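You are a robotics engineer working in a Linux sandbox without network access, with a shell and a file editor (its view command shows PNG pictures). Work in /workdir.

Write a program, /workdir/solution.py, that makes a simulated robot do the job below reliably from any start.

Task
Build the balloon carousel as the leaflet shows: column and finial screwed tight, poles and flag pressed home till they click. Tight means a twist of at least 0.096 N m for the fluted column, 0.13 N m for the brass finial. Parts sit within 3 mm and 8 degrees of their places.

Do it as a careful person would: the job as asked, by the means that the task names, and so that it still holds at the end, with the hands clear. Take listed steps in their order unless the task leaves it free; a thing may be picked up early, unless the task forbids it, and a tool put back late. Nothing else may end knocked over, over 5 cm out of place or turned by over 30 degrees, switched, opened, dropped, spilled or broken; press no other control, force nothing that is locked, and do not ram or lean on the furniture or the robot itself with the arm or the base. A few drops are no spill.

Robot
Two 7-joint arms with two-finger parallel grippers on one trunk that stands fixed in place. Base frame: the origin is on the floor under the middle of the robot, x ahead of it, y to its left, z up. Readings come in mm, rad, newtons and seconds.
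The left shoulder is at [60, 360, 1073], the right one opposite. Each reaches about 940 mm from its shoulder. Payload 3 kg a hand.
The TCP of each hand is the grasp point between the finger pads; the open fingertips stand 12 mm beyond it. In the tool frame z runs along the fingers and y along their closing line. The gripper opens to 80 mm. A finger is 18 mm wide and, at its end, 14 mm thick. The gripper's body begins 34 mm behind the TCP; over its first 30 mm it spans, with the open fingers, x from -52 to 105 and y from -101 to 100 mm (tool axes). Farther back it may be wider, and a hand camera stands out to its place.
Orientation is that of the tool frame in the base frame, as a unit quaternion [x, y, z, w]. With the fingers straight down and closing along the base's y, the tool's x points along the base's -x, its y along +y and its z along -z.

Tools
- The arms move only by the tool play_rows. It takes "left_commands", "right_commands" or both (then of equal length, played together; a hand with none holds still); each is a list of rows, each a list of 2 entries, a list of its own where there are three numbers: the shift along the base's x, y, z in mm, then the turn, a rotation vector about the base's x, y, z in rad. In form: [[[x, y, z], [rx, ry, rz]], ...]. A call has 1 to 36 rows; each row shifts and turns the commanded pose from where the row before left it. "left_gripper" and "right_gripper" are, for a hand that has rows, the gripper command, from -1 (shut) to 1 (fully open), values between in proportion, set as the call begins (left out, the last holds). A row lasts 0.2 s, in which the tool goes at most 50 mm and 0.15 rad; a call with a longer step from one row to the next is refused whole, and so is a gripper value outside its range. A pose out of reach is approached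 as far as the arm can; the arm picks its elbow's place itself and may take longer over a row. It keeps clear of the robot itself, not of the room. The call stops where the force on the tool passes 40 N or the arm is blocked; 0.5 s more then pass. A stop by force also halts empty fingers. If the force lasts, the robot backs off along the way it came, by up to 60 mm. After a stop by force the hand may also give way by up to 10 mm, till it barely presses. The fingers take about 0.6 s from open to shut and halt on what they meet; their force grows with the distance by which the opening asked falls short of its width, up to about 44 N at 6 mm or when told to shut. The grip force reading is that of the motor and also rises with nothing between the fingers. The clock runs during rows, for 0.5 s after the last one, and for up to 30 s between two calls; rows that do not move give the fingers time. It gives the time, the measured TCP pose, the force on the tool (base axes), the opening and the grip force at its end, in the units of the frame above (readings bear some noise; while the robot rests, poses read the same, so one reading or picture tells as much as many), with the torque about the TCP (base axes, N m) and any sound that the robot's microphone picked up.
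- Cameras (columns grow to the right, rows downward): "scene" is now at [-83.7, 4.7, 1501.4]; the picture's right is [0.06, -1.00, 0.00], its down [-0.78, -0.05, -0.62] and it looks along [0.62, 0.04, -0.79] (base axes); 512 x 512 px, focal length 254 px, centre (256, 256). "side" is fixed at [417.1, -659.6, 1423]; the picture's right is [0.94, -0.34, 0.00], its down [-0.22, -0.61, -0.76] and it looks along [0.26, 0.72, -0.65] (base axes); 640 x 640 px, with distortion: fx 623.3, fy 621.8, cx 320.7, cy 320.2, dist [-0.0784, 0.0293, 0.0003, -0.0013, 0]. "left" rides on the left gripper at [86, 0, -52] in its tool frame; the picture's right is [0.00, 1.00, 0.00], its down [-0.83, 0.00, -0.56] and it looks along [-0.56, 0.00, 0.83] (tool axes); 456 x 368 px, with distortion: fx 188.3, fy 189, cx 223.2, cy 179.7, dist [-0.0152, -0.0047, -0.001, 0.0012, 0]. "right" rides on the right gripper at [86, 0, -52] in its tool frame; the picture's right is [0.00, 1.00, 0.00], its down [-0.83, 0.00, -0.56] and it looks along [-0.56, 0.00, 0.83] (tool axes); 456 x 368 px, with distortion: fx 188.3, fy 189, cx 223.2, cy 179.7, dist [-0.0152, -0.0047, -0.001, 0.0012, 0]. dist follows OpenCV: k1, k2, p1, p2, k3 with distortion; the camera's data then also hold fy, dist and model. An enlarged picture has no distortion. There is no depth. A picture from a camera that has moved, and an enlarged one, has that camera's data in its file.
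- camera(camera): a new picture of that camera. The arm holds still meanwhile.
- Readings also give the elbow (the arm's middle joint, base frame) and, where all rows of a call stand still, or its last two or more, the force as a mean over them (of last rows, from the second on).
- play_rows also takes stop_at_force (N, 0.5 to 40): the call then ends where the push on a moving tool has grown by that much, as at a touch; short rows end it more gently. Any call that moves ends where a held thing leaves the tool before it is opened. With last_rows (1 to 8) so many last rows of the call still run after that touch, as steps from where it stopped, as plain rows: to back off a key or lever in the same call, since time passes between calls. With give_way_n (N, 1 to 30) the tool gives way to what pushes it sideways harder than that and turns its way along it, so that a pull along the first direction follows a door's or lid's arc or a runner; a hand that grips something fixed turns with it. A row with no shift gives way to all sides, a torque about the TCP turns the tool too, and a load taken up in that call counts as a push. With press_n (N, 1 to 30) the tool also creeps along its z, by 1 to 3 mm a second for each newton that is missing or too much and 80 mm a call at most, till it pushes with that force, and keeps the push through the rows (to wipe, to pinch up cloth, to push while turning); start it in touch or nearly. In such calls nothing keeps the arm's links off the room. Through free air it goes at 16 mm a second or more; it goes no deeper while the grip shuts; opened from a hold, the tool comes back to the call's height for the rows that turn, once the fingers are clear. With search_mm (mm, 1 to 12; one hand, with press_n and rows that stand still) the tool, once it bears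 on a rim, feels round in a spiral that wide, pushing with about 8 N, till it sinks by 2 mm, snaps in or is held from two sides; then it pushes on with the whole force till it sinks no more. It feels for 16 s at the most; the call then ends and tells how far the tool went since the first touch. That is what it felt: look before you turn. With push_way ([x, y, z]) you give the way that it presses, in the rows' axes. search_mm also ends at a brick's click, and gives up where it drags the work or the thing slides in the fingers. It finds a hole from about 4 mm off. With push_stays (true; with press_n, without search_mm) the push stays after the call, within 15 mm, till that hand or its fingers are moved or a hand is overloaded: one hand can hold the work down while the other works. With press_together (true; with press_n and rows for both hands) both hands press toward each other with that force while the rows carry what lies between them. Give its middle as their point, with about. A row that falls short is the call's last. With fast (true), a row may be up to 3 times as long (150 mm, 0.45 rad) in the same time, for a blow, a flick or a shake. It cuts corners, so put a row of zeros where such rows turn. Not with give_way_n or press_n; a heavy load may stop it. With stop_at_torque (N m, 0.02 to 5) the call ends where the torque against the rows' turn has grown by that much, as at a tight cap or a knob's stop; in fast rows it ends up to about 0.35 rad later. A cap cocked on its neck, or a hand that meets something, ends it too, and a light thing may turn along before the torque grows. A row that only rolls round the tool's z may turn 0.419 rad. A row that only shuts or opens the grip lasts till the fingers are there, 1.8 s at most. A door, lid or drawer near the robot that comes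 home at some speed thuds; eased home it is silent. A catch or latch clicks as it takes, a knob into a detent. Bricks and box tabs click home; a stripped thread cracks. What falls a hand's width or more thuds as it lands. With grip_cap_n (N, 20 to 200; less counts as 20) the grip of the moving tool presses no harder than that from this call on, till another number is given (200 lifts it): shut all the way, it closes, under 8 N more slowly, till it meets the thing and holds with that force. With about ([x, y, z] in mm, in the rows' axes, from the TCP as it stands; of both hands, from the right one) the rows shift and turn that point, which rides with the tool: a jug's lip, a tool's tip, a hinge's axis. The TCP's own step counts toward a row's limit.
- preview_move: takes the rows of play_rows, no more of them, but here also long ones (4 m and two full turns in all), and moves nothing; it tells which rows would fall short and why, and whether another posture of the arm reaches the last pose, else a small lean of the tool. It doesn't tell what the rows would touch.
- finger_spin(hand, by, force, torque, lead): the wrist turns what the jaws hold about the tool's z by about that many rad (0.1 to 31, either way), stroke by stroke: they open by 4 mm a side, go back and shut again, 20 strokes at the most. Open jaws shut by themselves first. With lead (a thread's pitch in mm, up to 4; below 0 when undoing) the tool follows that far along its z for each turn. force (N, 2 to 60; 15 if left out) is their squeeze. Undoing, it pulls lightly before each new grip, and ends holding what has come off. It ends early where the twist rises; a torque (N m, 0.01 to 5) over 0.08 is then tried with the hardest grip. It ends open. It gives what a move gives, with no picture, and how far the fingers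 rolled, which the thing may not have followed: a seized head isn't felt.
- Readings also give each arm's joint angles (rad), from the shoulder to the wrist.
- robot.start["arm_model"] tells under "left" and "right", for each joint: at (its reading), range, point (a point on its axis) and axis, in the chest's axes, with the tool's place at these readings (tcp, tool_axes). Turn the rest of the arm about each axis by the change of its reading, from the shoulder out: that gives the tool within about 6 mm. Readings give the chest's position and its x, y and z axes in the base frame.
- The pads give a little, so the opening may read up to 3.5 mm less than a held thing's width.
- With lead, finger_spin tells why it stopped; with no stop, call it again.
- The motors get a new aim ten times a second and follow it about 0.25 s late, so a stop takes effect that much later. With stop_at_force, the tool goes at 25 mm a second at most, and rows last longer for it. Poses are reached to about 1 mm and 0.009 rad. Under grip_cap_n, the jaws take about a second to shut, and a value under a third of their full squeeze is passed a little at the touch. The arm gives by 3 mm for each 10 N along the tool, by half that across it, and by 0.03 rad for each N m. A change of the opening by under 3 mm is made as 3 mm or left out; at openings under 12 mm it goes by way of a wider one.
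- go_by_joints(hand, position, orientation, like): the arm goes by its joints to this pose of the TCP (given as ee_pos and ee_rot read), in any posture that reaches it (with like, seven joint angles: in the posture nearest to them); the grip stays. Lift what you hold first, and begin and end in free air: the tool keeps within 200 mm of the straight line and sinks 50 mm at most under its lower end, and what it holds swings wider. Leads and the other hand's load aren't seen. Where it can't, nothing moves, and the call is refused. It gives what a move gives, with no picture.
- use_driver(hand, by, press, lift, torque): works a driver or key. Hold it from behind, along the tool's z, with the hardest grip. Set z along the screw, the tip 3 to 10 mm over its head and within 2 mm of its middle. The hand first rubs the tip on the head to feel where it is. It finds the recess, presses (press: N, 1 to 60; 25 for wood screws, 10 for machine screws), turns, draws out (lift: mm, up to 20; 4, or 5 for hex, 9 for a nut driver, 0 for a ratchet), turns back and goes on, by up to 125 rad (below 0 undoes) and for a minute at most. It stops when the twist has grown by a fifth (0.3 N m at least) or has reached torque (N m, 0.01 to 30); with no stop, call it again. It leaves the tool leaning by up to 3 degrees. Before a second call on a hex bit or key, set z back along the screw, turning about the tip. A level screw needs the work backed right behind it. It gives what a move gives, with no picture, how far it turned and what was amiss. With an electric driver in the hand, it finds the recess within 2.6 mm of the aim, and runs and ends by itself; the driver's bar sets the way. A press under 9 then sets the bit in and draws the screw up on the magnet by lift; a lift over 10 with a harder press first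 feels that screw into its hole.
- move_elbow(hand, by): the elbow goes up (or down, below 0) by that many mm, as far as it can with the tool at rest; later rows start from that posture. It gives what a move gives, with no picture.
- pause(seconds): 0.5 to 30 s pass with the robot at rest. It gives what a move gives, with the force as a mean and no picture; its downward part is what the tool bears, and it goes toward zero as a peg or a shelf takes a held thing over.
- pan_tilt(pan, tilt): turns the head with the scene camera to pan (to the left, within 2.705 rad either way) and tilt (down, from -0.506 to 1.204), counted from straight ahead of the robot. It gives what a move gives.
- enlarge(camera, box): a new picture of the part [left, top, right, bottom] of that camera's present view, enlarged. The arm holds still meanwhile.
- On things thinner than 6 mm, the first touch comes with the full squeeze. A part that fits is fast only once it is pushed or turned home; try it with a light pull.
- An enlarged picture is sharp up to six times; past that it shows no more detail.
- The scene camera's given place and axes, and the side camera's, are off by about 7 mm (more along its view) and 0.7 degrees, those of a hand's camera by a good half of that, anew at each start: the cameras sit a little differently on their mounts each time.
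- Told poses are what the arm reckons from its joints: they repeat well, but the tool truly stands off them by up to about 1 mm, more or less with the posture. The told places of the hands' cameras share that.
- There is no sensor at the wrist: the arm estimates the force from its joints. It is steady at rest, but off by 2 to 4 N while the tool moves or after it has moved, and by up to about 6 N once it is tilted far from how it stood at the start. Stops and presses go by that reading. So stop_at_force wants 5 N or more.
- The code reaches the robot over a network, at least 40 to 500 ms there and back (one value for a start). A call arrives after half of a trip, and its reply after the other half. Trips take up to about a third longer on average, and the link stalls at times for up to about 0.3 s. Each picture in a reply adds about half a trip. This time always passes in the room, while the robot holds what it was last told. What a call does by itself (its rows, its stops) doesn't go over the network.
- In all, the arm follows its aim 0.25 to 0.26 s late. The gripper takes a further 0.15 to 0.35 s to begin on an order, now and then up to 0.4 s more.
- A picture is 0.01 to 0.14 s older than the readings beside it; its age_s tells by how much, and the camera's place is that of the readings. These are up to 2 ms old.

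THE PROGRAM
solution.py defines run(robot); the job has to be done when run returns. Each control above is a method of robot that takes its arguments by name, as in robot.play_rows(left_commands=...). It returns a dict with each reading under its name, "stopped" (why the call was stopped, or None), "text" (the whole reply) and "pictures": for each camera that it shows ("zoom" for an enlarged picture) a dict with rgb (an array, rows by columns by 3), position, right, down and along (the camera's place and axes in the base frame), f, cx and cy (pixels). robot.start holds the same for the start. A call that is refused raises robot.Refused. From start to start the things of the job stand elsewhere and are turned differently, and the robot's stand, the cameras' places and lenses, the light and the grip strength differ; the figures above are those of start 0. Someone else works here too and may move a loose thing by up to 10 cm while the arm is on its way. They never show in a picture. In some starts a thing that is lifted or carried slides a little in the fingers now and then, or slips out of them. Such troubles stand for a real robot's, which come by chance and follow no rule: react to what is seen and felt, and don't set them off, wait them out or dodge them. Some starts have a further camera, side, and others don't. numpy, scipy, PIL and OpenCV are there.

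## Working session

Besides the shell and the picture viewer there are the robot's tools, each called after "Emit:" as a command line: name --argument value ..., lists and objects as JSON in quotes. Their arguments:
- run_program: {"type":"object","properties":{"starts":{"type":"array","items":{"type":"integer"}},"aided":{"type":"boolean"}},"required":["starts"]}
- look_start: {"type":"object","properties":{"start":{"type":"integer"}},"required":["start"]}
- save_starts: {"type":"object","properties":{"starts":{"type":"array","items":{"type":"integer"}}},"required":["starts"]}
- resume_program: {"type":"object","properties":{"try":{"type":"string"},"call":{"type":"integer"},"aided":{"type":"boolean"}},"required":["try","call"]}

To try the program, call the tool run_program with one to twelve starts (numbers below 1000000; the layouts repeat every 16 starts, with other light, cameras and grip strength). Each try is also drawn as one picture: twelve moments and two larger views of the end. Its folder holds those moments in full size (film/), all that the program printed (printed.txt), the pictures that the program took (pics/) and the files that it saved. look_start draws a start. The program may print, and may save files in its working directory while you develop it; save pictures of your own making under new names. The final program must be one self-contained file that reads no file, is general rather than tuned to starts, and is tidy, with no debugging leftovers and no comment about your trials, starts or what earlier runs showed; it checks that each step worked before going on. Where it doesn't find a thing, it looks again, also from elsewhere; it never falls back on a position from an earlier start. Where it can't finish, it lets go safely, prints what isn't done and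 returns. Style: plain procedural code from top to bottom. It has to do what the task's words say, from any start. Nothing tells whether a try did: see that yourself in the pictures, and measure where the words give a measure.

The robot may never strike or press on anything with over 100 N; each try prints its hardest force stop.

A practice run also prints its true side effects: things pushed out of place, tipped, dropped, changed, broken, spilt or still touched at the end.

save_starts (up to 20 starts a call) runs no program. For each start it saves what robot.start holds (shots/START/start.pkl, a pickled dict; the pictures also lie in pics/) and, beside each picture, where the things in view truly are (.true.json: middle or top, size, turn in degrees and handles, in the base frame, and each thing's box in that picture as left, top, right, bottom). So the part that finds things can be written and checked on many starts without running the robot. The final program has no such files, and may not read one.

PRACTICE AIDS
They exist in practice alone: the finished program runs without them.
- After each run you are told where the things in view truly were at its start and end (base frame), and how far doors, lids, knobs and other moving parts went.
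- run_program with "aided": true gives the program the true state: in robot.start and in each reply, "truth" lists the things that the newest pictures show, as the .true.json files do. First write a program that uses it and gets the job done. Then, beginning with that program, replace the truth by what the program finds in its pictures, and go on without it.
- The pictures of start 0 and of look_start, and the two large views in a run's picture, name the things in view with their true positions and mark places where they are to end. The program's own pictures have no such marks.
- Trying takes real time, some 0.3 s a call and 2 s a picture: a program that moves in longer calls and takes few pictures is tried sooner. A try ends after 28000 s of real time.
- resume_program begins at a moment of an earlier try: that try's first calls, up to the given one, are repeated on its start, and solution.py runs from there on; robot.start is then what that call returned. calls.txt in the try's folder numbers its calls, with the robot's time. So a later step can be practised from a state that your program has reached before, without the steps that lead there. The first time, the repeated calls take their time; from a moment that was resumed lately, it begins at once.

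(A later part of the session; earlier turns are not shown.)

```bash
cd /workdir && cat src/e_arms.py
```

```text
# ---------------------------------------------------------------- the arms

def other(hand):
    return HANDS[1 - HANDS.index(hand)]


def read_arms(start):
    chest = (np.array(start["chest position"]), np.array(start["chest axes"]).T)
    for hand in HANDS:
        model = {key: np.array(value, float) for key, value in start["arm_model"][hand].items()}
        arms[hand] = dict(at=model["at"], range=model["range"], point=place_points(chest, model["point"]),
                          axis=unit(model["axis"] @ chest[1].T),
                          tool=compose(chest, (model["tcp"], turn(turn_vector(model["tool_axes"].T)))))


def arm_chain(hand, joints):
    """For many sets of joint angles: the tool's poses, and a point on each joint's axis and that axis."""
    arm = arms[hand]
    link, points, axes = (np.zeros((len(joints), 3)), np.tile(LEVEL, (len(joints), 1, 1))), [], []
    for point, axis, angle in zip(arm["point"], arm["axis"], (joints - arm["at"]).T):
        points.append(link[0] + link[1] @ point)
        axes.append(link[1] @ axis)
        turned = link[1] @ turn(np.outer(angle, axis))
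        link = (points[-1] - turned @ point, turned)
    return compose(link, arm["tool"]), np.stack(points, 1), np.stack(axes, 1)


def solve_joints(hand, poses, joints):
    """Joint angles that reach the poses, sought from the given ones with the elbow's swivel kept; and which do."""
    low, high = arms[hand]["range"].T + [[0.08], [-0.08]]
    low[3] = 0.6
    joints, active = joints.copy(), np.arange(len(joints))
    for _ in range(25):
        tool, points, axes = arm_chain(hand, joints[active])
        miss = np.concatenate([(poses[0][active] - tool[0]) / 300,
                               turn_vector(poses[1][active] @ tool[1].transpose(0, 2, 1))], 1)
        slopes = np.concatenate([np.cross(axes, tool[0][:, None] - points) / 300, axes], 2)
        slopes[:, 2] = 0
        step = (slopes @ np.linalg.solve(slopes.transpose(0, 2, 1) @ slopes + 1e-3 * np.eye(6), miss[..., None]))[..., 0]
        joints[active] += step / np.maximum(1, np.abs(step[:, :6]).max(1, keepdims=True) / 0.4)
        joints[:, :6] = np.clip(joints[:, :6], low[:6], high[:6])
        active = active[np.abs(miss).max(1) > 1e-3]
        if not len(active):
            break
    middle = (low[6] + high[6]) / 2
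    joints[:, 6] = wrap(joints[:, 6] - middle) + middle
    reached = (joints[:, 6] > low[6]) & (joints[:, 6] < high[6])
    reached[active] = False
    return joints, reached


def arm_balls(tool, points, axes):
    """An arm from its shoulder to its flange as balls, for many postures."""
    shoulder, upper, elbow, wrist = (points[:, joint] for joint in (0, 2, 3, 5))
    hinge, side, fingers = axes[:, 3], axes[:, 5], tool[1][:, :, 2]
    back = axes[:, 4] * np.sign((axes[:, 4] * (elbow - wrist)).sum(1, keepdims=True))
    balls = [(shoulder + 0.7 * (upper - shoulder), 65), (elbow + 52 * hinge, 65), (elbow - 52 * hinge, 65),
             (wrist + 330 * back, 62), (wrist + 260 * back, 60), (wrist + 180 * back + 45 * side, 50),
             (wrist + 95 * back + 75 * side, 48), (wrist + 80 * side, 56), (wrist - 5 * side, 54),
             (tool[0] - 245 * fingers, 50), (tool[0] - 200 * fingers, 50), (tool[0] - 140 * fingers, 52)]
    return np.stack([np.column_stack([centre, np.full(len(centre), radius)]) for centre, radius in balls], 1)


def obstacles(hand, near, reach, skip):
    """The loose and the fitted parts, the leaflets and the other arm as balls, as far as they are near some places."""
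    balls = [state["sheet"]] + [balls_at(kind_of(name), pose) for name, pose in things.items() if name not in skip]
    if other(hand) not in skip:
        chain = arm_chain(other(hand), joints_of(other(hand))[None])
        gripper = place_points(chain[0], np.array([[0, -65, -65], [0, 0, -65], [0, 65, -65], [85, 0, -65], [0, 0, -15]]))
        balls += [arm_balls(*chain)[0] + [0, 0, 0, 15], np.column_stack([gripper[0], np.full(5, 68)])]
    balls = np.concatenate(balls)
    return balls[cKDTree(near.reshape(-1, 3)).query(balls[:, :3])[0] < reach + balls[:, 3]]


def ball_gap(balls, others):
    """For each set of balls, the least gap to other balls and to the wall."""
    gap = state["wall"] - (balls[..., 1] + balls[..., 3]).max(1)
    for ball in balls.transpose(1, 0, 2) if len(others) else ():
        gap = np.minimum(gap, (cdist(ball[:, :3], others[:, :3]) - others[:, 3]).min(1) - ball[:, 3])
    return gap


def hand_gap(hand, tool, opening, skip=()):
    """For many poses of the tool, the least gap between the hand and anything else."""
    boxes = hand_boxes(opening)
    corners = place_points(tool, np.concatenate([grid(*zip(low, high)) for low, high in boxes]))
    over = corners[..., 2] - state["table"] - on_map(state["heights"], corners)
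    gap = np.minimum(2 * over.min(1), state["wall"] - corners[..., 1].max(1))
    balls = obstacles(hand, tool[0], 185, skip).astype(np.float32)
    if len(balls):
        local = ((balls[:, :3] - tool[0][:, None]) @ tool[1]).astype(np.float32)
        for low, high in boxes.astype(np.float32):
            outside = local - np.clip(local, low, high)
            gap = np.minimum(gap, (np.sqrt(np.einsum("nmi,nmi->nm", outside, outside)) - balls[:, 3]).min(1))
    return gap


def arm_gap(hand, joints, skip=()):
    """For many postures, the least gap between the arm and anything else, less a margin."""
    balls = arm_balls(*arm_chain(hand, joints))
    over = (balls[..., 2] - balls[..., 3]).min(1) - state["table"] - 30
    return np.minimum(ball_gap(balls, obstacles(hand, balls[..., :3], 110, skip)), over) - 6


def load_gap(hand, tool):
    """For many poses of the tool, the least gap between the part that it holds and anything else."""
    balls = balls_at(kind_of(load["name"]), compose(tool, load["pose"]))
    over = balls[..., 2] - balls[..., 3] - state["table"] - on_map(state["heights"], balls[..., :3])
    return np.minimum(ball_gap(balls, obstacles(hand, balls[..., :3], 50, [])), over.min(1))


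def rank_postures(hand, tool, opening, skip=(), least=2.0):
    """For many poses of the tool, the best posture of the arm and its cost, which is infinite where there is none."""
    gap = hand_gap(hand, tool, opening, skip)
    shoulder = arms[hand]["point"][0]
    free = np.flatnonzero((gap > least) & (np.linalg.norm(tool[0] - shoulder, axis=1) < 1000))
    best, costs = np.zeros((len(gap), 7)), np.full(len(gap), np.inf)
    for swivel in (0.0, -0.5, 0.5, -1.0) if len(free) else ():
        seeds = np.tile([0, 0.5, swivel, 1.7, 0, 1.0, 0], (len(free), 1))
        bearing = np.arctan2(*(tool[0][free] - shoulder)[:, 1::-1].T)
        seeds[:, 0] = bearing * arms[hand]["axis"][0, 2] - 0.7 * swivel
        joints, reached = solve_joints(hand, (tool[0][free], tool[1][free]), seeds)
        room = np.minimum(arm_gap(hand, joints, skip), 40)
        slack = np.abs(joints[..., None] - arms[hand]["range"]).min((1, 2))
        cost = (0.3 * abs(swivel) + 5 / np.maximum(room, 0.1) + 5 / np.minimum(gap[free], 25)
                + 3 * np.maximum(0.5 - slack, 0) + 3 * np.maximum(0.9 - joints[:, 3], 0)
                + 5 * np.maximum(0.4 - joints[:, 5], 0) + 0.3 * np.maximum(np.abs(joints[:, 4]) - 1, 0)
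                + np.abs(joints - joints_of(hand)) @ [0, 0, 0.2, 0, 0, 0, 0.04])
        better = reached & (room > 0) & (cost < costs[free])
        best[free[better]], costs[free[better]] = joints[better], cost[better]
    return best, costs


def rank_descents(hand, tool, hover, opening, skip):
    """For many poses of the tool, the posture from which to come straight down on each, and its cost."""
    joints, costs = rank_postures(hand, tool, opening, skip)
    good = np.flatnonzero(np.isfinite(costs))
    if len(good):
        low, hover = (tool[0][good], tool[1][good]), np.broadcast_to(hover, costs.shape)[good, None]
        above, clear = solve_joints(hand, raised(low, hover), joints[good])
        clear &= (arm_gap(hand, above, skip) > 0) & (np.abs(above - joints[good]).max(1) < 0.8)
        for share in np.arange(1, 7) / 6:
            clear &= hand_gap(hand, raised(low, share * hover), opening, skip) > 2
        joints[good], costs[good[~clear]] = above, np.inf
    return joints, costs


def cheapest(costs, count):
    return [choice for choice in np.argsort(costs)[:count] if np.isfinite(costs[choice])]


def between(start, end):
    """Postures on the straight way between two, at short steps."""
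    return np.linspace(start, end, 2 + int(np.abs((end - start) * [1, 1, 1, 1, 0.5, 0.5, 0.3]).max() / 0.012))


def route(hand, goal):
    """Postures that lead up, across and down again to a goal without touching anything; None if there are none."""
    def gaps(joints):
        tool = arm_chain(hand, joints)[0]
        gap = np.minimum(hand_gap(hand, tool, opening_of(hand)), arm_gap(hand, joints) + 12)
        return np.minimum(gap, load_gap(hand, tool)) if holds(hand) else gap

    lifts = np.array([0, 20, 45, 75, 110, 150, 200, 260])
    ladders = []
    for end in (joints_of(hand), goal):
        ends = np.tile(end, (len(lifts), 1))
        place, axes = arm_chain(hand, ends)[0]
        inward = unit((arms[hand]["point"][0] - place) * [1, 1, 0]) * np.maximum(lifts - 110, 0)[:, None] * 0.5
        rungs = solve_joints(hand, (place + np.outer(lifts, UP) + inward, axes), ends)[0]
        rungs[:, 6] = end[6] + wrap(rungs[:, 6] - end[6])
        gap = gaps(rungs)
        usable = np.logical_and.accumulate(gap > min(gap[0] - 3, 5))
        ladders.append([(lift, rung) for lift, rung, good in zip(lifts, rungs, usable) if good])
    ways = sorted(((up + down + 500 * bend, start, end, bend) for up, start in ladders[0] for down, end in ladders[1]
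                   for bend in (0, 0.2)), key=lambda way: way[0])
    for margin in (18, 8, 3):
        for _, start, end, bend in ways:
            way = [start, (start + end) / 2 + bend * np.eye(7)[0], end] if bend else [start, end]
            path = np.concatenate([between(*leg) for leg in zip(way, way[1:])])[::2]
            place = arm_chain(hand, path)[0][0]
            high = np.linalg.norm((place[0] - place[-1])[:2]) < 70 or place[:, 2].min() > state["table"] + 185
            if (high or holds(hand) or margin < 8) and gaps(path[::5]).min() > margin and gaps(path).min() > margin:
                return [joints_of(hand), *way, goal]
    return None


# ---------------------------------------------------------------- moving

STILL = [[0.0, 0.0, 0.0], [0.0, 0.0, 0.0]]


def note(reply):
    state["reading"] = reply
    state["clicks"] += bool(re.search(r"heard:.*(snap|click)", reply.get("text", "")))
    return reply


def tool_pose(hand):
    reading = state["reading"]
    return np.array(reading[f"{hand}_ee_pos"]), Rotation.from_quat(reading[f"{hand}_ee_rot"]).as_matrix()


def joints_of(hand):
    return np.array(state["reading"][f"{hand}_joint angles"])


def opening_of(hand):
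    return state["reading"][f"{hand}_opening"]


def holds(hand):
    return load.get("hand") == hand


def play(robot, hand, rows, **options):
    return note(robot.play_rows(**{f"{hand}_commands": np.asarray(rows, float).tolist()}, **options))


def grip(robot, hand, opening, **options):
    """Drive the jaws to an opening, and tell the one that they come to."""
    play(robot, hand, [STILL], **{f"{hand}_gripper": float(np.clip(opening / 40 - 1, -1, 1))}, **options)
    return opening_of(hand)


def shift(robot, hand, way, swing=(0, 0, 0), step=20, **options):
    """Shift and turn the tool along a straight line."""
    count = int(np.clip(np.ceil(max(np.linalg.norm(way) / step, np.linalg.norm(swing) / 0.12)), 1, 36))
    return play(robot, hand, [[np.divide(way, count), np.divide(swing, count)]] * count, **options)


def move(robot, hand, pose, **options):
    place, axes = tool_pose(hand)
    return shift(robot, hand, pose[0] - place, turn_vector(pose[1] @ axes.T), **options)


def go_by_joints(robot, hand, joints):
    place, axes = arm_chain(hand, joints[None])[0]
    return note(robot.go_by_joints(hand=hand, position=place[0].tolist(), like=joints.tolist(),
                                   orientation=Rotation.from_matrix(axes[0]).as_quat().tolist()))


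def sweep(robot, hand, start, end):
    """Follow the straight way between two postures gently, by rows."""
    place, axes = arm_chain(hand, between(start, end))[0]
    steps = np.maximum(np.linalg.norm(np.diff(place, axis=0), axis=1) / 30,
                       np.linalg.norm(turn_vector(axes[1:] @ axes[:-1].transpose(0, 2, 1)), axis=1) / 0.1)
    gone = np.r_[0, np.cumsum(steps)]
    picks = np.minimum(np.searchsorted(gone, np.linspace(0, gone[-1], 2 + int(gone[-1]))[1:]), len(gone) - 1)
    now = tool_pose(hand)
    place, axes = np.concatenate([[now[0]], place[picks]]), np.concatenate([[now[1]], axes[picks]])
    return play(robot, hand, np.stack([np.diff(place, axis=0), turn_vector(axes[1:] @ axes[:-1].transpose(0, 2, 1))], 1))


def travel(robot, hand, goal):
    """Take an arm to a posture; tells whether there was a way."""
    way = route(hand, goal) or []
    for leg, (start, end) in enumerate(zip(way, way[1:])):
        gentle = holds(hand) or leg in (0, len(way) - 2)
        size = np.abs(end - start) * ([1.2, 1.2, 1.2, 1.2, 1.2, 1.2, 0.8] if gentle else [1, 1, 1, 1, 0.6, 0.6, 0.3])
        stops = np.linspace(start, end, 2 + int(size.max()))
        for first, last in zip(stops, stops[1:]) if size.max() > 0.002 else ():
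            reply = sweep(robot, hand, first, last) if gentle else go_by_joints(robot, hand, last)
            if not reply["stopped"] and np.abs(joints_of(hand) - last).max() > 0.15:
                reply = go_by_joints(robot, hand, last)
            if reply["stopped"]:
                raise Setback(reply["stopped"])
    return bool(way)


def reach_one(robot, hand, tool, extra=0.0):
    """Bring a hand to the handiest of many poses; tells whether it can reach one."""
    joints, costs = rank_postures(hand, tool, opening_of(hand), least=8)
    return any(travel(robot, hand, joints[choice]) for choice in cheapest(costs + extra, 8))


def park(robot, hand):
    """Take an arm back from the table, out of the other one's way."""
    places = grid([400, 460, 520, 580], [160, 210, 260, 320, 380], [1160])
    extra = (places[:, 0] - 1.5 * places[:, 1]) / 150
    places[:, 1] *= np.sign(arms[hand]["point"][0, 1])
    if tool_pose(hand)[0][2] < 1150:
        reach_one(robot, hand, (places, np.tile(FINGERS_DOWN, (len(places), 1, 1))), extra)


def take_turn(robot, hand):
    """Give a hand the room to itself, and reckon heights as its arm does."""
    park(robot, other(hand))
    state["table"] = state["levels"].get(hand, state["table"])
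```

```bash
cd /workdir && cat src/f_look.py src/g_take.py
```

```text
# ---------------------------------------------------------------- looking

# the hand, its place, and how far to the left (in pixels) its pictures are aimed
VIEWPOINTS = (("right", (580, -300, 1080), 0), ("right", (620, -110, 1080), -20),
              ("left", (600, 170, 1080), 55), ("left", (620, 20, 1080), 25))
ZOOM_HEIGHT = 373 / 456


def enlarge(robot, hand, centre, half):
    """An enlarged view from a hand's camera, of a box given by its middle and half its width."""
    frame = np.array(state["lens"][hand]["rgb"].shape[1::-1])
    half = np.minimum(np.array([half, half * ZOOM_HEIGHT]), frame / 2)
    centre = np.clip(centre, half, frame - half)
    reply = robot.enlarge(camera=hand, box=[int(edge) for edge in (*(centre - half), *(centre + half))])
    return make_view(hand, reply["pictures"]["zoom"], opening_of(hand))


def snap(robot, hand, points, margin):
    """An enlarged view that shows some points with a margin round them."""
    lens = state["lens"][hand]
    wide = dict(hand=hand, told=compose(tool_pose(hand), (CAMERA_AT, CAMERA_AXES)), f=lens["f"],
                centre=np.array([lens["cx"], lens["cy"]]))
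    pixels, depth = project(wide, points)
    margin = margin * lens["f"] / depth[:, None]
    low, high = (pixels - margin).min(0), (pixels + margin).max(0)
    return enlarge(robot, hand, (low + high) / 2, max(34, *((high - low) / [2.2, 2.2 * ZOOM_HEIGHT])))


def snap_part(robot, hand, name, pose, margin):
    balls = balls_at(kind_of(name), pose)
    return snap(robot, hand, balls[:, :3], balls[:, 3:] + margin)


def aim_camera(robot, hand, point, distance, bearing, lean):
    """Point a hand's camera at a place, from about the given tool heading and lean of the view."""
    off = grid(np.arange(-3, 4) * 0.25, [-0.4, -0.2, 0, 0.2, 0.4], [0, 35, 80])
    axes = about(2, bearing + off[:, 0]) @ about(1, np.arcsin(-CAMERA_AXES[0, 2]) - lean - off[:, 1]) @ FINGERS_DOWN
    eye = point - (axes @ CAMERA_AXES[:, 2]) * (distance + off[:, 2:])
    return reach_one(robot, hand, (eye - axes @ CAMERA_AT, axes), np.abs(off) @ [2, 2, 0.015])


def survey(robot, attempt):
    """Pictures of the whole table from four places, which differ from one attempt to the next."""
    views = []
    for hand, place, aside in VIEWPOINTS:
        if not holds(hand):
            take_turn(robot, hand)
            grip(robot, hand, 80)
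            steps = (np.arange(3) + attempt) % 3
            places = place + np.outer(steps, [20, -35 * np.sign(place[1]), 0])
            if reach_one(robot, hand, (places, np.tile(FINGERS_DOWN, (3, 1, 1))), np.arange(3)):
                middle = state["lens"][hand]["cx"] + aside
                views += [enlarge(robot, hand, (middle + column, row), 70) for row in (110, 205) for column in (-66, 66)]
    return views


def scan(robot, place, bearing):
    """Pictures of the table round a place, from close by."""
    hand = "left" if place[1] > 0 else "right"
    take_turn(robot, hand)
    if not aim_camera(robot, hand, place, 320, bearing, 0.4):
        return []
    middle = np.array([state["lens"][hand]["cx"], state["lens"][hand]["cy"]])
    return [enlarge(robot, hand, middle + tile, 62) for tile in grid([-58, 58], [-52, 40])]


def circle_base(robot):
    """Pictures of the base from several sides, by both hands."""
    views = []
    for hand, side in (("left", 1), ("right", -1)):
        take_turn(robot, hand)
        for bearing, lean in ((0.9, 0.6), (-0.3, 0.85), (-1.4, 0.5), (-2.6, 0.45), (-3.3, 0.1)):
            if aim_camera(robot, hand, things["base"][0] + 40 * UP, 240, side * bearing, lean):
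                views.append(snap_part(robot, hand, "base", things["base"], 16))
    return views


def set_base(pose):
    """Note the base's pose; the parts on it go along."""
    things["base"] = pose
    things.update({name: compose(pose, seat) for name, seat in seats.items()})


def find_base(views):
    """Find the base anew; of its four like headings it is given the one nearest to the last."""
    last = things.get("base")
    if last:
        pose, sure = settle_pose(views, "base", last)
        if sure > 0.45:
            return set_base(pose)
    for name in seats:
        things.pop(name)
    heights = np.arange(640, 860, 15) if not state["table"] else [state["table"] + BASE_TOP]
    pose, sure = search(views, "base", grid(np.arange(500, 950, 8), np.arange(-400, 450, 8), heights))
    if last:
        pose = (pose[0], about(2, wrap(heading(pose[1]) - heading(last[1]), np.pi / 2)) @ last[1]) if sure > 0.25 else last
    if pose:
        set_base(pose)
    if sure <= 0.25:
        raise Setback("the base is not to be seen")


def settle_in(robot, attempt):
    """Learn the room and the hands' cameras, and find the base. Returns pictures of the whole table."""
    views = survey(robot, attempt)
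    state["white"] = {hand: balance_white([view for view in views if view["hand"] == hand]) for hand in HANDS}
    things.clear()
    find_base(views)
    state["table"] = things["base"][0][2]
    map_room(views)
    state["heights"] = np.full(state["heights"].shape, 160.0)
    around = circle_base(robot)
    bases = {hand: calibrate(around + views, hand) for hand in HANDS}
    state["levels"] = {hand: base[0][2] for hand, base in bases.items()}
    set_base(((bases["left"][0] + bases["right"][0]) / 2, bases["left"][1]))
    state["table"] = things["base"][0][2]
    map_room(views)
    return views


def take_stock(robot, attempt):
    """Find the base and the loose parts afresh; those that don't show are sought from closer by."""
    if state["levels"]:
        views = survey(robot, attempt)
        find_base(views)
    else:
        views = settle_in(robot, attempt)
    if load:
        return
    loose = [name for name in SEARCH_ORDER if name not in seats]
    for name in loose:
        things.pop(name, None)
    places = grid([620, 820], np.linspace(-380, state["wall"] - 120, 4), [state["table"]])
    places = places[np.argsort(np.linalg.norm(places - state.get("lost_at", places[-1]), axis=1))]
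    for count, place in enumerate([None, *places]):
        if place is not None:
            views += scan(robot, place, (attempt + count) % 3 - 1.0)
        map_table(views)
        for name in loose:
            if name not in things:
                pose, sure = search(views, name, spots_for(name))
                if sure > 0.38:
                    things[name] = pose
        if all(name in things for name in loose):
            break
    map_table(views)


def begin(robot):
    """Forget all, and take the room to be tight until it has been seen."""
    for record in (state, things, seats, load):
        record.clear()
    state["clicks"] = 0
    note(robot.start)
    read_arms(robot.start)
    blank = np.zeros((len(MAP_X), len(MAP_Y)))
    balls = arm_balls(*arm_chain("left", joints_of("left")[None]))[0]
    state.update(offset={hand: np.zeros(6) for hand in HANDS}, lens=robot.start["pictures"], table=0.0, levels={},
                 boards=blank, around_boards=blank, heights=blank, back=np.full(len(MAP_Y), MAP_X[-1]),
                 sheet=np.zeros((0, 4)), wall=(balls[:, 1] + balls[:, 3]).max() + 12, dice=np.random.default_rng(0),
                 doubt=0.0)


# ---------------------------------------------------------------- planning how to take a part

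# the height at which the jaws take a part, its width there, and the height that the fingertips have to stay over
GRIPS = dict(base=(48, 8, 43.5), column=(115, 5.4, 104), pole=(110, 5.8, 31), balloon=(35, 30.4, 2),
             canopy=(32, 23.8, 27.5), finial=(8, 24.8, 2), flag=(12, 13.9, 2))
FALLEN_GRIPS = dict(column=(75, 23.6), pole=(50, 5.8))
SQUEEZE = dict(balloon=25)
PITCHES = np.arange(-4, 5) * 0.2
YAWS = np.arange(24) * np.pi / 12


def grasps(name, skews):
    """Poses of the tool from which a part can be taken with level jaws, and what goes with them."""
    kind, (place, axes) = kind_of(name), things[name]
    height, width, floor = GRIPS[kind]
    if tilt(axes) < 0.2:
        floor += place[2]
        yaws = heading(axes) + np.array([0, np.pi]) if kind == "flag" else YAWS
    else:
        height, width = FALLEN_GRIPS.get(kind, (height, width))
        floor = lowest(kind, things[name]) + 1.6
        yaws = np.arctan2(axes[1, 2], axes[0, 2]) + grid([0, np.pi], skews).sum(1)
    yaw, pitch = grid(yaws, [0] if kind == "flag" and tilt(axes) < 0.2 else PITCHES).T
    points = np.tile(place + axes[:, 2] * height, (len(yaw), 1))
    points[:, 2] = np.maximum(points[:, 2], floor + 12 * np.cos(pitch) + 9 * np.abs(np.sin(pitch)))
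    top = balls_at(kind, things[name]) @ [0, 0, 1, 1]
    return dict(tool=(points, about(2, yaw) @ about(1, pitch) @ FINGERS_DOWN), height=height, width=width,
                opening=width + 13, hover=max(38, top.max() - points[:, 2].min() + 33))


def slant_of(held):
    """The angle between a held part's axis and the fingers; zero if it hangs straight from them."""
    return np.arctan2(held[1][..., 0, 2], -held[1][..., 2, 2])


def rank_goals(hand, held, opening, goals, skip):
    """For a part held in some way, the posture from which to lower it to each of its goals, and its cost."""
    tool = compose(goals["poses"], invert(held))
    joints, costs = rank_descents(hand, tool, goals["hover"], opening, skip)
    return joints, costs + goals["costs"]


def plan_grasp(name, goals, skews):
    """The hand, the grasp and the posture that best suit both taking a part and bringing it to one of its goals."""
    ways = grasps(name, skews)
    held = compose(invert(ways["tool"]), things[name])
    slants = slant_of(held).round(1)
    best = dict(cost=np.inf)
    for hand in HANDS:
        joints, costs = rank_descents(hand, ways["tool"], ways["hover"], ways["opening"], [other(hand)])
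        costs += state["doubt"] * state["dice"].random(len(costs)) + 6 * np.abs(held[1][:, 1, 2])
        if goals["upright"]:
            costs += np.where(np.abs(slants) < 1.65, 2 * np.abs(slants) + (slants != 0), np.inf)
        tried = []
        for choice in cheapest(costs, 99):
            if costs[choice] < best["cost"] and (slants[choice] not in tried or not goals["upright"]) and len(tried) < 8:
                tried.append(slants[choice])
                one = (held[0][choice], held[1][choice])
                cost = costs[choice] + rank_goals(hand, one, ways["opening"], goals, [other(hand), name])[1].min()
                if cost < best["cost"]:
                    best = dict(cost=cost, hand=hand, choice=choice, joints=joints[choice], opening=ways["opening"])
    return best if np.isfinite(best["cost"]) else None


# ---------------------------------------------------------------- taking a part

def steer(robot, hand, tool, point=np.zeros(3)):
    """Move the tool to a pose, and true up the place of a point that rides with it."""
    aim = tool[0] + tool[1] @ point
    reply = move(robot, hand, tool, step=10)
    for _ in range(3):
        miss = aim - place_points(tool_pose(hand), point[None])[0]
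        if reply["stopped"] or np.linalg.norm(miss * [1, 1, 0.4]) < 0.35:
            break
        reply = shift(robot, hand, miss)
    if reply["stopped"]:
        raise Setback(reply["stopped"])


def lower(robot, hand, depth, force=7):
    """Go straight down till the tool is pushed back with some force; tells how much of the depth is left."""
    goal = tool_pose(hand)[0] - depth * UP
    for limit in (force, force + 2):
        shift(robot, hand, (goal - tool_pose(hand)[0]) * UP, step=3.5, stop_at_force=limit)
        left = tool_pose(hand)[0][2] - goal[2]
        if left < 1.2 or state["reading"][f"{hand}_force"][2] > 0.6 * force:
            break
    return left


def lift(robot, hand, height):
    reply = shift(robot, hand, height * UP, step=10)
    if reply["stopped"]:
        raise Setback(reply["stopped"])


def locate(views, name):
    """See whether a loose part is where it is thought to be; tells how far it is from there."""
    kind, before = kind_of(name), things[name]
    mark_sight(views, name)
    pose, sure = settle_pose(views, name, before)
    if sure * min(1.0, float(colour_score(views, name, pose))) < 0.36:
        pose, sure = search(views, name, before[0] + before[1] @ key_of(kind) + grid(*[np.arange(-30, 31, 3)] * 3))
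    if sure < 0.36:
        state["lost_at"] = before[0]
        raise Setback(f"the {name} is not where it was")
    things[name] = pose
    set_base(things["base"])
    ends = on_axis(0, length_of(kind), 2)
    return np.linalg.norm(place_points(pose, ends) - place_points(before, ends), axis=1).max()


def look_closely(robot, name):
    """Measure a loose part from two sides."""
    middle = things[name][0] + things[name][1][:, 2] * length_of(kind_of(name)) / 2
    hand, views = "left" if middle[1] > 0 else "right", []
    take_turn(robot, hand)
    for bearing, lean in ((-0.8, 0.55), (0.6, 0.35)):
        if aim_camera(robot, hand, middle, 200, bearing * np.sign(middle[1]), lean):
            views.append(snap_part(robot, hand, name, things[name], 25))
    if views:
        locate(views, name)


def pick_up(robot, name, goals, skews=(0,)):
    """Take a part, in a way that suits its goals, without lifting it yet; tells whether there is such a way."""
    for _ in range(4):
        plan = plan_grasp(name, goals, skews)
        if not plan:
            return False
        hand, standing = plan["hand"], tilt(things[name][1]) < 0.2
        take_turn(robot, hand)
        grip(robot, hand, plan["opening"])
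        if not travel(robot, hand, plan["joints"]):
            state["doubt"] += 1
        elif (locate([snap_part(robot, hand, name, things[name], 14)], name) < 6
              and standing == (tilt(things[name][1]) < 0.2)):
            break
    else:
        raise Setback(f"the hand does not get over the {name}")
    ways = grasps(name, skews)
    tool = tuple(part[plan["choice"]] for part in ways["tool"])
    steer(robot, hand, raised(tool, ways["hover"]))
    if lower(robot, hand, tool_pose(hand)[0][2] - tool[0][2]) > 3:
        raise Setback(f"the fingers met something over the {name}")
    if state["reading"]["stopped"]:
        lift(robot, hand, 1.5)
    width = grip(robot, hand, 0, grip_cap_n=SQUEEZE.get(kind_of(name), 200))
    if not max(1.2, ways["width"] - 6) < width < ways["width"] + 5:
        raise Setback(f"the fingers missed the {name}")
    place, axes = compose(invert(tool_pose(hand)), things[name])
    grasped = place + axes[:, 2] * ways["height"]
    if abs(slant_of((place, axes))) < 0.1:  # the pads' grooves set it straight
        axes = about(2, heading(axes)) @ np.diag([1.0, -1.0, -1.0])
        grasped[0] = 0
    load.update(name=name, hand=hand, pose=(grasped * [1, 0, 1] - axes[:, 2] * ways["height"], axes), width=width,
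                height=ways["height"], opening=ways["opening"], hover=ways["hover"], origin=things[name])
    if name != "base":
        del things[name]
    return True


def load_pose():
    return compose(tool_pose(load["hand"]), load["pose"])


def check_load():
    """Make sure that the part is still between the jaws."""
    if load and opening_of(load["hand"]) < max(0.9, load["width"] - 4.5):
        state["lost_at"], name = load_pose()[0], load["name"]
        load.clear()
        raise Setback(f"the {name} slipped out of the fingers")


def look_at_load(robot):
    """Measure how the part sits in the fingers; tells how sure that is."""
    check_load()
    hand, name, kind = load["hand"], load["name"], kind_of(load["name"])
    view = snap_part(robot, hand, name, load_pose(), 9)
    pose, frame = compose(view["tool"], load["pose"]), view["tool"][1]
    if abs(slant_of(load["pose"])) < 0.03:
        ways, spread = frame.T[1:] * [[0.15], [1]], [0.25, 0.5, 4, 0.006, 0.002, 0.05]
    else:
        ways, spread = (frame @ CAMERA_AXES).T[:2] * [[0.3], [0.6]], [2, 0.5, 2, 0.03, 0.1, 0.03]
    if kind in ("balloon", "finial", "flag"):
        spread[3:5] = np.maximum(spread[3:5], 0.03)
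    pose = slide([view], kind, pose, [name], ways, 10)[0]
    pose, sure = fit([view], kind, pose, [name], spread, frame, load["height"], (3, 2.5, 2, 1.5, 1, 0.6, 0.4))
    if sure > 0.3:
        load["pose"] = compose(invert(view["tool"]), pose)
    return sure


def carry(robot, goals):
    """Bring the held part over the handiest of its goals; tells which that is, or None if none can be reached."""
    joints, costs = rank_goals(load["hand"], load["pose"], load["opening"], goals, [])
    return next((choice for choice in cheapest(costs, 6) if travel(robot, load["hand"], joints[choice])), None)


def release(robot):
    """Open the jaws and draw the hand up and away."""
    hand, opening, hover = load["hand"], load["opening"], load["hover"]
    load.clear()
    grip(robot, hand, opening)
    lift(robot, hand, hover)


def free_spots(around, reach, room, skip):
    """Places on the bare table round a point, and what it costs that they have less room than wished."""
    spots = np.r_[around[:2], state["table"]] + grid(*[np.arange(-reach, reach + 1, 10)] * 2, [0])
    taken = (state["heights"] > 0) | (MAP_X[:, None] < state["front"]) | (MAP_X[:, None] > state["back"] - 40)
    edge = on_map(ndimage.distance_transform_edt(~taken & (MAP_Y < state["wall"] - 60)) * CELL, spots)
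    balls = np.concatenate([balls_at(kind_of(name), pose) for name, pose in things.items() if name not in skip])
    gap = (cdist(spots[:, :2], balls[:, :2]) - balls[:, 3]).min(1)
    return spots, np.minimum(edge, gap), np.maximum(room - gap, 0) / 15


def spare_goals(name, pose):
    """Free places near the robot where a part can be laid as it lies, with its top toward the nearer shoulder."""
    spots, gap, costs = free_spots(np.array([640.0, pose[0][1]]), 120, 130, [name])
    costs += np.where(gap > 25 + length_of(kind_of(name)) / 2, np.linalg.norm(spots - [630, pose[0][1], 0], axis=1) / 80, np.inf)
    picks = []
    for choice in cheapest(costs, 400):
        if len(picks) < 3 and all(np.linalg.norm(spots[choice] - spots[pick]) > 45 for pick in picks):
            picks.append(choice)
    spot, swing = grid(picks, YAWS[::2]).T
    spot, axes = spot.astype(int), about(2, swing) @ pose[1]
    places = spots[spot] - axes[:, :, 2] * [1, 1, 0] * length_of(kind_of(name)) / 2
    places[:, 2] += pose[0][2] - lowest(kind_of(name), pose) + 1
    return dict(poses=(places, axes), hover=35, costs=costs[spot] + 4 * axes[:, 0, 2], upright=False)


def lay_down(robot, goals):
    """Put the held part on the table."""
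    if carry(robot, goals) is None:
        raise Setback(f"there is no way to lay the {load['name']} down")
    lower(robot, load["hand"], lowest(kind_of(load["name"]), load_pose()) - state["table"] + 1, 6)
    things[load["name"]] = load_pose()
    release(robot)
```

```bash
cd /workdir && cat src/h_build.py src/i_finish.py
```

```text
# ---------------------------------------------------------------- putting the parts on

# a part's seat over the base's foot; and over that seat, the height at which it meets its place and one that it
# only gets under when it has gone in
FITS = dict(column=(42, 12, 8), pole=(31, 11, 7), balloon=(60, 93, 85), canopy=(134, 47, 3), finial=(172, 9, 7.3),
            flag=(193, 8, 6))
QUARTERS = dict(red=0, yellow=1, green=2, blue=3)  # counter-clockwise, seen from above
PENNANT_QUARTERS = 1.5


def bring_base_near(robot):
    """Slide the base by its stud to where both hands reach it and have room, unless it stands there."""
    place, axes = things["base"]
    spots, gap, costs = free_spots(place, 200, 115, ["base"])
    shoulders = np.array([arms[hand]["point"][0, :2] for hand in HANDS])
    way = np.linalg.norm((spots - place)[:, :2], axis=1)
    costs += np.maximum(cdist(spots[:, :2], shoulders).max(1) - 745, 0) / 10 + way / 100 + 1.5 * (way > 5)
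    side = round(len(spots) ** 0.5)
    steps = (side // 2 + np.multiply.outer(np.linspace(0, 1, 20), (spots - place)[:, :2] / 10)).transpose(2, 0, 1)
    narrowest = ndimage.map_coordinates(gap.reshape(side, side), steps, order=1, mode="nearest").min(0)
    costs[(way > 5) & ((narrowest < min(76, gap[way.argmin()] - 2)) | (gap < 76))] = np.inf
    best = costs.argmin()
    goals = dict(poses=(spots[best][None], axes[None]), hover=38, costs=0, upright=True)
    if way[best] > 5 and pick_up(robot, "base", goals):
        hand, way = load["hand"], (spots[best] - things["base"][0]) * [1, 1, 0]
        shift(robot, hand, 2.5 * UP)
        shift(robot, hand, way, step=6, stop_at_force=22)
        shift(robot, hand, -2.5 * UP)
        set_base((np.r_[load_pose()[0][:2], state["table"]], things["base"][1]))
        release(robot)
        look_at_base(robot, hand)


def quarter_of(name):
    """Which of the base's four sockets a fitted pole or balloon is at."""
    return round(np.arctan2(seats[name][0][1], seats[name][0][0]) / (np.pi / 2)) % 4


def pennant_heading():
    return heading(things["base"][1]) + (quarter_of("balloon red") + PENNANT_QUARTERS) * np.pi / 2


def seat_goals(name):
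    """The poses at which a part may be let go on the carousel."""
    kind = kind_of(name)
    seat, entry, _ = FITS[kind]
    places = [np.zeros(3)]
    if kind == "pole":
        places = np.delete(SOCKETS, [quarter_of(pole) for pole in POLES if pole in seats], 0)
    elif kind == "balloon":
        places = SOCKETS
        if "balloon red" in seats:
            places = [SOCKETS[(quarter_of("balloon red") + QUARTERS[name.split()[1]]) % 4]]
    heights = {"balloon": [28, 42, 58, 75], "flag": [2]}.get(kind, [0])
    which, yaw, height = grid(range(len(places)), YAWS[::6] if kind == "canopy" else YAWS, heights).T
    places = np.array(places)[which.astype(int)] + seat * UP
    poses = compose(things["base"], (places + np.outer(height, UP), about(2, yaw)))
    costs = height / 25
    if kind == "flag":
        costs += 0.3 * np.abs(wrap(heading(poses[1]) - pennant_heading()))
    return dict(poses=poses, hover=entry + (40 if kind == "flag" else 16) - height, costs=costs, upright=True,
                seats=places, heights=height)


def look_at_base(robot, hand, swing=0.0):
    """Measure the base, or the canopy on it, from where a hand is; it may have been turned clockwise by some angle."""
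    name = "canopy" if "canopy" in seats else "base"
    seat = seats.get(name, (np.zeros(3), LEVEL))
    place, axes = compose((np.r_[things["base"][0][:2], state["table"]], things["base"][1]), seat)
    view = snap(robot, hand, place + key_of(name) + ring(60, 0, 8), 14)
    tries = [slide([view], name, (place, about(2, -angle) @ axes), [name], LEVEL[:2], 5)
             for angle in np.arange(0, swing + 0.01, 0.04)]
    pose = max(tries, key=lambda option: option[1])[0]
    pose, sure = fit([view], name, pose, [name], [3, 3, 0.5, 0.002, 0.002, 0.1])
    if sure < 0.33:
        raise Setback("the base is not where it was")
    place, axes = compose(pose, invert(seat))
    set_base((place, about(2, heading(axes))))


def look_at_tip(robot, hand, name):
    """Measure the top end of a fitted part."""
    kind = kind_of(name)
    tip = UP * length_of(kind)
    view = snap(robot, hand, place_points(things[name], np.array([tip, tip - 20 * UP])), 14)
    pose = slide([view], kind, things[name], [name], LEVEL[:2], 2.5)[0]
    pose, sure = fit([view], kind, pose, [name], [1.5, 1.5, 0.4, 0.003, 0.003, 0.01], reaches=(1.5, 1, 0.6, 0.4))
    return place_points(pose if sure > 0.3 else things[name], tip[None])[0]


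def look_at_seat(robot, seat):
    """Measure where the held part has to go."""
    hand, name = load["hand"], load["name"]
    things[name] = load_pose()
    try:
        look_at_base(robot, hand)
        place = place_points(things["base"], seat[None])[0]
        post = {"finial": "column", "flag": "finial"}.get(name)
        if kind_of(name) == "balloon":
            post = min(POLES, key=lambda pole: np.linalg.norm(seats[pole][0] - seat))
        if post:
            place[:2] = look_at_tip(robot, hand, post)[:2]
        return place
    finally:
        del things[name]


def inspect(robot, hand, name, allowed, swing=0.0):
    """See that a part is on the carousel, at most so far over its seat."""
    kind = kind_of(name)
    look_at_base(robot, hand, swing)
    view = snap_part(robot, hand, name, things[name], 12)
    pose = slide([view], kind, things[name], [name], np.array([UP, 0.2 * view["tool"][1][:, 1]]), 7)[0]
    pose, sure = fit([view], kind, pose, [name], [0.4, 0.4, 4, 0.02, 0.02, 0.3 if kind == "flag" else 0.01], pivot=0)
    height = pose[0][2] - things["base"][0][2] - FITS[kind][0]
    if sure < 0.3 or height > allowed:
        state["lost_at"] = things.pop(name)[0]
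        del seats[name]
        raise Setback(f"the {name} is not in its place")
    seats[name] = (np.r_[seats[name][0][:2], FITS[kind][0] + max(height, 0)],
                   things["base"][1].T @ about(2, heading(pose[1])))
    set_base(things["base"])


def press(robot, hand, force):
    play(robot, hand, [STILL] * 12, press_n=force, push_way=[0, 0, -1])


def hold_over(robot, place, height):
    """Hold the part upright at a height over a place, with the canopy's eyelets over the poles."""
    axes = load_pose()[1]
    axes = turn(np.cross(axes[:, 2], UP)) @ axes
    if load["name"] == "canopy":
        axes = about(2, wrap(heading(things["base"][1]) - heading(axes), np.pi / 2)) @ axes
    steer(robot, load["hand"], compose((place + height * UP, axes), invert(load["pose"])), load["pose"][0])


def put_on(robot, name):
    """Bring the held part to the carousel and lower it into its place."""
    hand, (_, entry, inside) = load["hand"], FITS[kind_of(name)]
    take_turn(robot, hand)
    goals = seat_goals(name)
    choice = carry(robot, goals)
    if choice is None:
        raise Setback(f"there is no way to bring the {name} to its place")
    seat, stop, state["clicks"] = goals["seats"][choice], goals["heights"][choice], 0
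    for attempt in range(4):
        for _ in range(3):
            look_at_load(robot)
            place, pose = look_at_seat(robot, seat), load_pose()
            if np.linalg.norm((pose[0] - place)[:2]) < 2.5 and tilt(pose[1]) < 0.04:
                break
            hold_over(robot, place, stop + goals["hover"][choice])
        hold_over(robot, place, entry + 4)
        lower(robot, hand, load_pose()[0][2] - place[2] - stop + 1.5 * (stop < 10), 6)
        check_load()
        if load_pose()[0][2] - place[2] > inside and attempt:
            play(robot, hand, [STILL] * 4, press_n=9, search_mm=3, push_way=[0, 0, -1])
            lower(robot, hand, max(load_pose()[0][2] - place[2] - stop, 0.5), 6)
        if load_pose()[0][2] - place[2] < inside:
            if kind_of(name) == "pole":
                press(robot, hand, 20)
            height = 0 if kind_of(name) == "balloon" else np.clip(load_pose()[0][2] - place[2], 0, inside)
            seats[name] = (seat + height * UP, things["base"][1].T @ about(2, heading(load_pose()[1])))
            set_base(things["base"])
            load["hover"] = max(25, length_of(kind_of(name)) - load["height"] + 26, entry - stop + 5)
            return release(robot)
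        lift(robot, hand, place[2] + stop + goals["hover"][choice] - load_pose()[0][2])
    raise Setback(f"the {name} does not go in")


def shift_aside(robot, name):
    """Lay a loose part where it is handier; tells whether there is a way to."""
    goals = spare_goals(name, things[name])
    if not pick_up(robot, name, goals, (0, -0.4, 0.4, -0.8, 0.8)):
        return False
    lift(robot, load["hand"], load["hover"])
    lay_down(robot, goals)
    return True


def clear_the_way(robot):
    """Bring out the parts that the hands would not get at behind the finished carousel."""
    place, axes = things["base"]
    coming = {f"{kind} to come {number}": (place + axes @ socket + FITS[kind][0] * UP, axes)
              for number, socket in enumerate(SOCKETS) for kind in ("pole", "balloon")}
    coming.update({f"{kind} to come": (place + FITS[kind][0] * UP, axes) for kind in ("column", "canopy")})
    for name in (*BALLOONS, "finial", "flag"):
        if name in things and np.linalg.norm(things[name][0] - place) < 260:
            things.update(coming)
            ways = grasps(name, (0,))
            costs = [rank_descents(hand, ways["tool"], ways["hover"], ways["opening"], [other(hand)])[1] for hand in HANDS]
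            for stand_in in coming:
                del things[stand_in]
            if np.isfinite(costs).sum() < 2:
                shift_aside(robot, name)


def fetch(robot, name):
    """Take a part so that it can go on the carousel; one that lies badly for that is first laid better."""
    if name not in things:
        raise Setback(f"the {name} is not to be seen")
    for attempt in range(4):
        if attempt or tilt(things[name][1]) > 0.2:
            look_closely(robot, name)
        if pick_up(robot, name, seat_goals(name)):
            return lift(robot, load["hand"], load["hover"])
        shift_aside(robot, name)
    raise Setback(f"there is no way to take the {name}")


# ---------------------------------------------------------------- making the parts fast

# a thread's pitch, the turn that runs it down, the twist that proves it tight, and the push that keeps the base still
THREADS = dict(column=(1.25, 18.5, 0.11, 16), finial=(1.0, 36.0, 0.14, 9))
UPRIGHT_GRIPS = dict(column=(107, 24.6), pole=(105, 5.8), finial=(14.5, 24.8), flag=(14.5, 13.9))


def come_down_on(robot, name, yaws=YAWS, swing=0.0):
    """Bring open jaws straight down round a fitted part, ready to turn by some angle; tells which hand it is."""
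    height, width = UPRIGHT_GRIPS[kind_of(name)]
    hover, ways = length_of(kind_of(name)) - height + 26, []
    places, axes = np.tile(things[name][0] + height * UP, (len(yaws), 1)), about(2, yaws) @ FINGERS_DOWN
    for hand in HANDS:
        joints, costs = rank_descents(hand, (places, axes), hover, width + 13, [name, other(hand)])
        costs += (np.abs(joints[:, 6] - swing / 2 - arms[hand]["range"][6].mean()) / 2) ** 4
        costs += np.linalg.norm(tool_pose(hand)[0] - places[0]) / 200 + state["doubt"] * state["dice"].random(len(costs))
        ways += [(costs[choice], hand, choice, joints[choice]) for choice in cheapest(costs, 3)]
    for _, hand, choice, joints in sorted(ways, key=lambda way: way[0]):
        take_turn(robot, hand)
        grip(robot, hand, width + 13)
        if travel(robot, hand, joints):
            inspect(robot, hand, name, FITS[kind_of(name)][2])
            tool = (np.r_[look_at_tip(robot, hand, name)[:2], things[name][0][2] + height], axes[choice])
            steer(robot, hand, raised(tool, hover))
            if lower(robot, hand, hover) > 3:
                raise Setback(f"the fingers met something over the {name}")
            steer(robot, hand, tool)
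            return hand
    raise Setback(f"the hand does not get over the {name}")


def come_away(robot, hand, name):
    height, width = UPRIGHT_GRIPS[kind_of(name)]
    grip(robot, hand, width + 13)
    lift(robot, hand, length_of(kind_of(name)) - height + 26)


def sink_to(name, height):
    """Note how far over its seat a fitted part is."""
    seats[name][0][2] = FITS[kind_of(name)][0] + height
    set_base(things["base"])


def spin(robot, hand, **options):
    """Screw down what is between the jaws; tells how far they rolled and whether the twist was reached."""
    text = note(robot.finger_spin(hand=hand, **options))["text"]
    rolled = re.search(r"fingers rolled: *([-\d.]+)", text)
    return float(rolled[1]) if rolled else 0.0, "rose to the torque" in text


def screw_tight(robot, name):
    """Run a part down its thread, pull it up while pressing the base to the table, and try the twist."""
    lead, turns, twist, push = THREADS[name]
    hand = come_down_on(robot, name)
    (place, _), start, total = tool_pose(hand), seats[name][0][2] - FITS[name][0], 0.0
    for _ in range(12):
        rolled, seated = spin(robot, hand, by=10, force=20, torque=0.06, lead=lead)
        total += rolled
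        sunk = min(total * lead / (2 * np.pi), start)
        steer(robot, hand, (place - sunk * UP, about(2, heading(tool_pose(hand)[1]) + np.pi) @ FINGERS_DOWN))
        if seated or total > turns + 15:
            break
    come_away(robot, hand, name)
    inspect(robot, hand, name, 2.2, 1.0)
    sink_to(name, 0)
    for _ in range(4):
        hand = come_down_on(robot, name, swing=-0.6)
        grip(robot, hand, 0, grip_cap_n=200)
        play(robot, hand, [STILL] * 5 + [[[0, 0, 0], [0, 0, -0.03]]] * 20, press_n=push)
        grip(robot, hand, UPRIGHT_GRIPS[name][1] + 8)
        tight = spin(robot, hand, by=0.3, force=40, torque=twist)[1]
        come_away(robot, hand, name)
        inspect(robot, hand, name, 2.2, 1.0)
        sink_to(name, 0)
        if tight:
            return
    raise Setback(f"the {name} does not get tight")


def press_home(robot, name):
    """Press a pole or the flag down till it clicks; the flag's pennant is first turned the way the leaflet shows."""
    forces = [20, 25, 30]
    for _ in range(8):
        if state["clicks"] or not forces:
            break
        if name == "flag":
            swing = wrap(pennant_heading() - heading(things[name][1]))
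            hand = come_down_on(robot, name, heading(things[name][1]) + np.array([0, np.pi]), np.clip(swing, -1.6, 1.6))
            swing = wrap(pennant_heading() - heading(things[name][1]))
        else:
            hand, swing = come_down_on(robot, name), 0.0
        grip(robot, hand, 0, grip_cap_n=200)
        before = heading(tool_pose(hand)[1])
        shift(robot, hand, np.zeros(3), np.clip(swing, -1.6, 1.6) * UP)
        seats[name] = (seats[name][0], about(2, heading(tool_pose(hand)[1]) - before) @ seats[name][1])
        if abs(swing) < 0.3:
            press(robot, hand, forces.pop(0))
        set_base(things["base"])
        come_away(robot, hand, name)
        inspect(robot, hand, name, FITS[kind_of(name)][2])
    if not state["clicks"]:
        raise Setback(f"the {name} does not click")
    sink_to(name, 0)


# ---------------------------------------------------------------- the job

STEPS = ("column", *POLES, *BALLOONS, "canopy", "finial", "flag")
SETBACKS = 14


def fit_part(robot, name):
    """Do one step of the leaflet, from wherever it was left."""
    kind = kind_of(name)
    if name not in seats:
        if not load:
            fetch(robot, name)
        hand = load["hand"]
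        put_on(robot, name)
        inspect(robot, hand, name, 3 if kind in ("balloon", "canopy") else FITS[kind][2])
    if kind in THREADS:
        screw_tight(robot, name)
    elif kind in ("pole", "flag"):
        press_home(robot, name)
    sink_to(name, 0)


def back_off(robot):
    """Get the hands up from the work; one that holds nothing is opened first."""
    note(robot.pause(seconds=1))
    for hand in HANDS:
        height = tool_pose(hand)[0][2] - state["table"]
        if height < 260:
            if not holds(hand):
                grip(robot, hand, min(80, opening_of(hand) + 13))
            shift(robot, hand, 45 * UP, step=10)
    check_load()


def finish(robot):
    """Lay down what is still held and draw both arms back."""
    if load:
        lay_down(robot, spare_goals(load["name"], load["origin"]))
    for hand in HANDS:
        park(robot, hand)


def run(robot):
    begin(robot)
    todo = list(STEPS)
    for attempt in range(SETBACKS):
        try:
            if attempt:
                back_off(robot)
            take_stock(robot, attempt)
            if not seats and not load:
                bring_base_near(robot)
                clear_the_way(robot)
            while todo:
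                fit_part(robot, todo[0])
                todo.pop(0)
                state["doubt"] = 0.0
            break
        except (Setback, robot.Refused) as trouble:
            print(f"Looking again, as {trouble}.")
            state["doubt"] += 0.7
    for step in (back_off, finish)[not todo:]:
        try:
            step(robot)
        except (Setback, robot.Refused) as trouble:
            print(f"While drawing back: {trouble}.")
    print("Not done: " + ", ".join(todo) if todo else "The carousel is built.")
```

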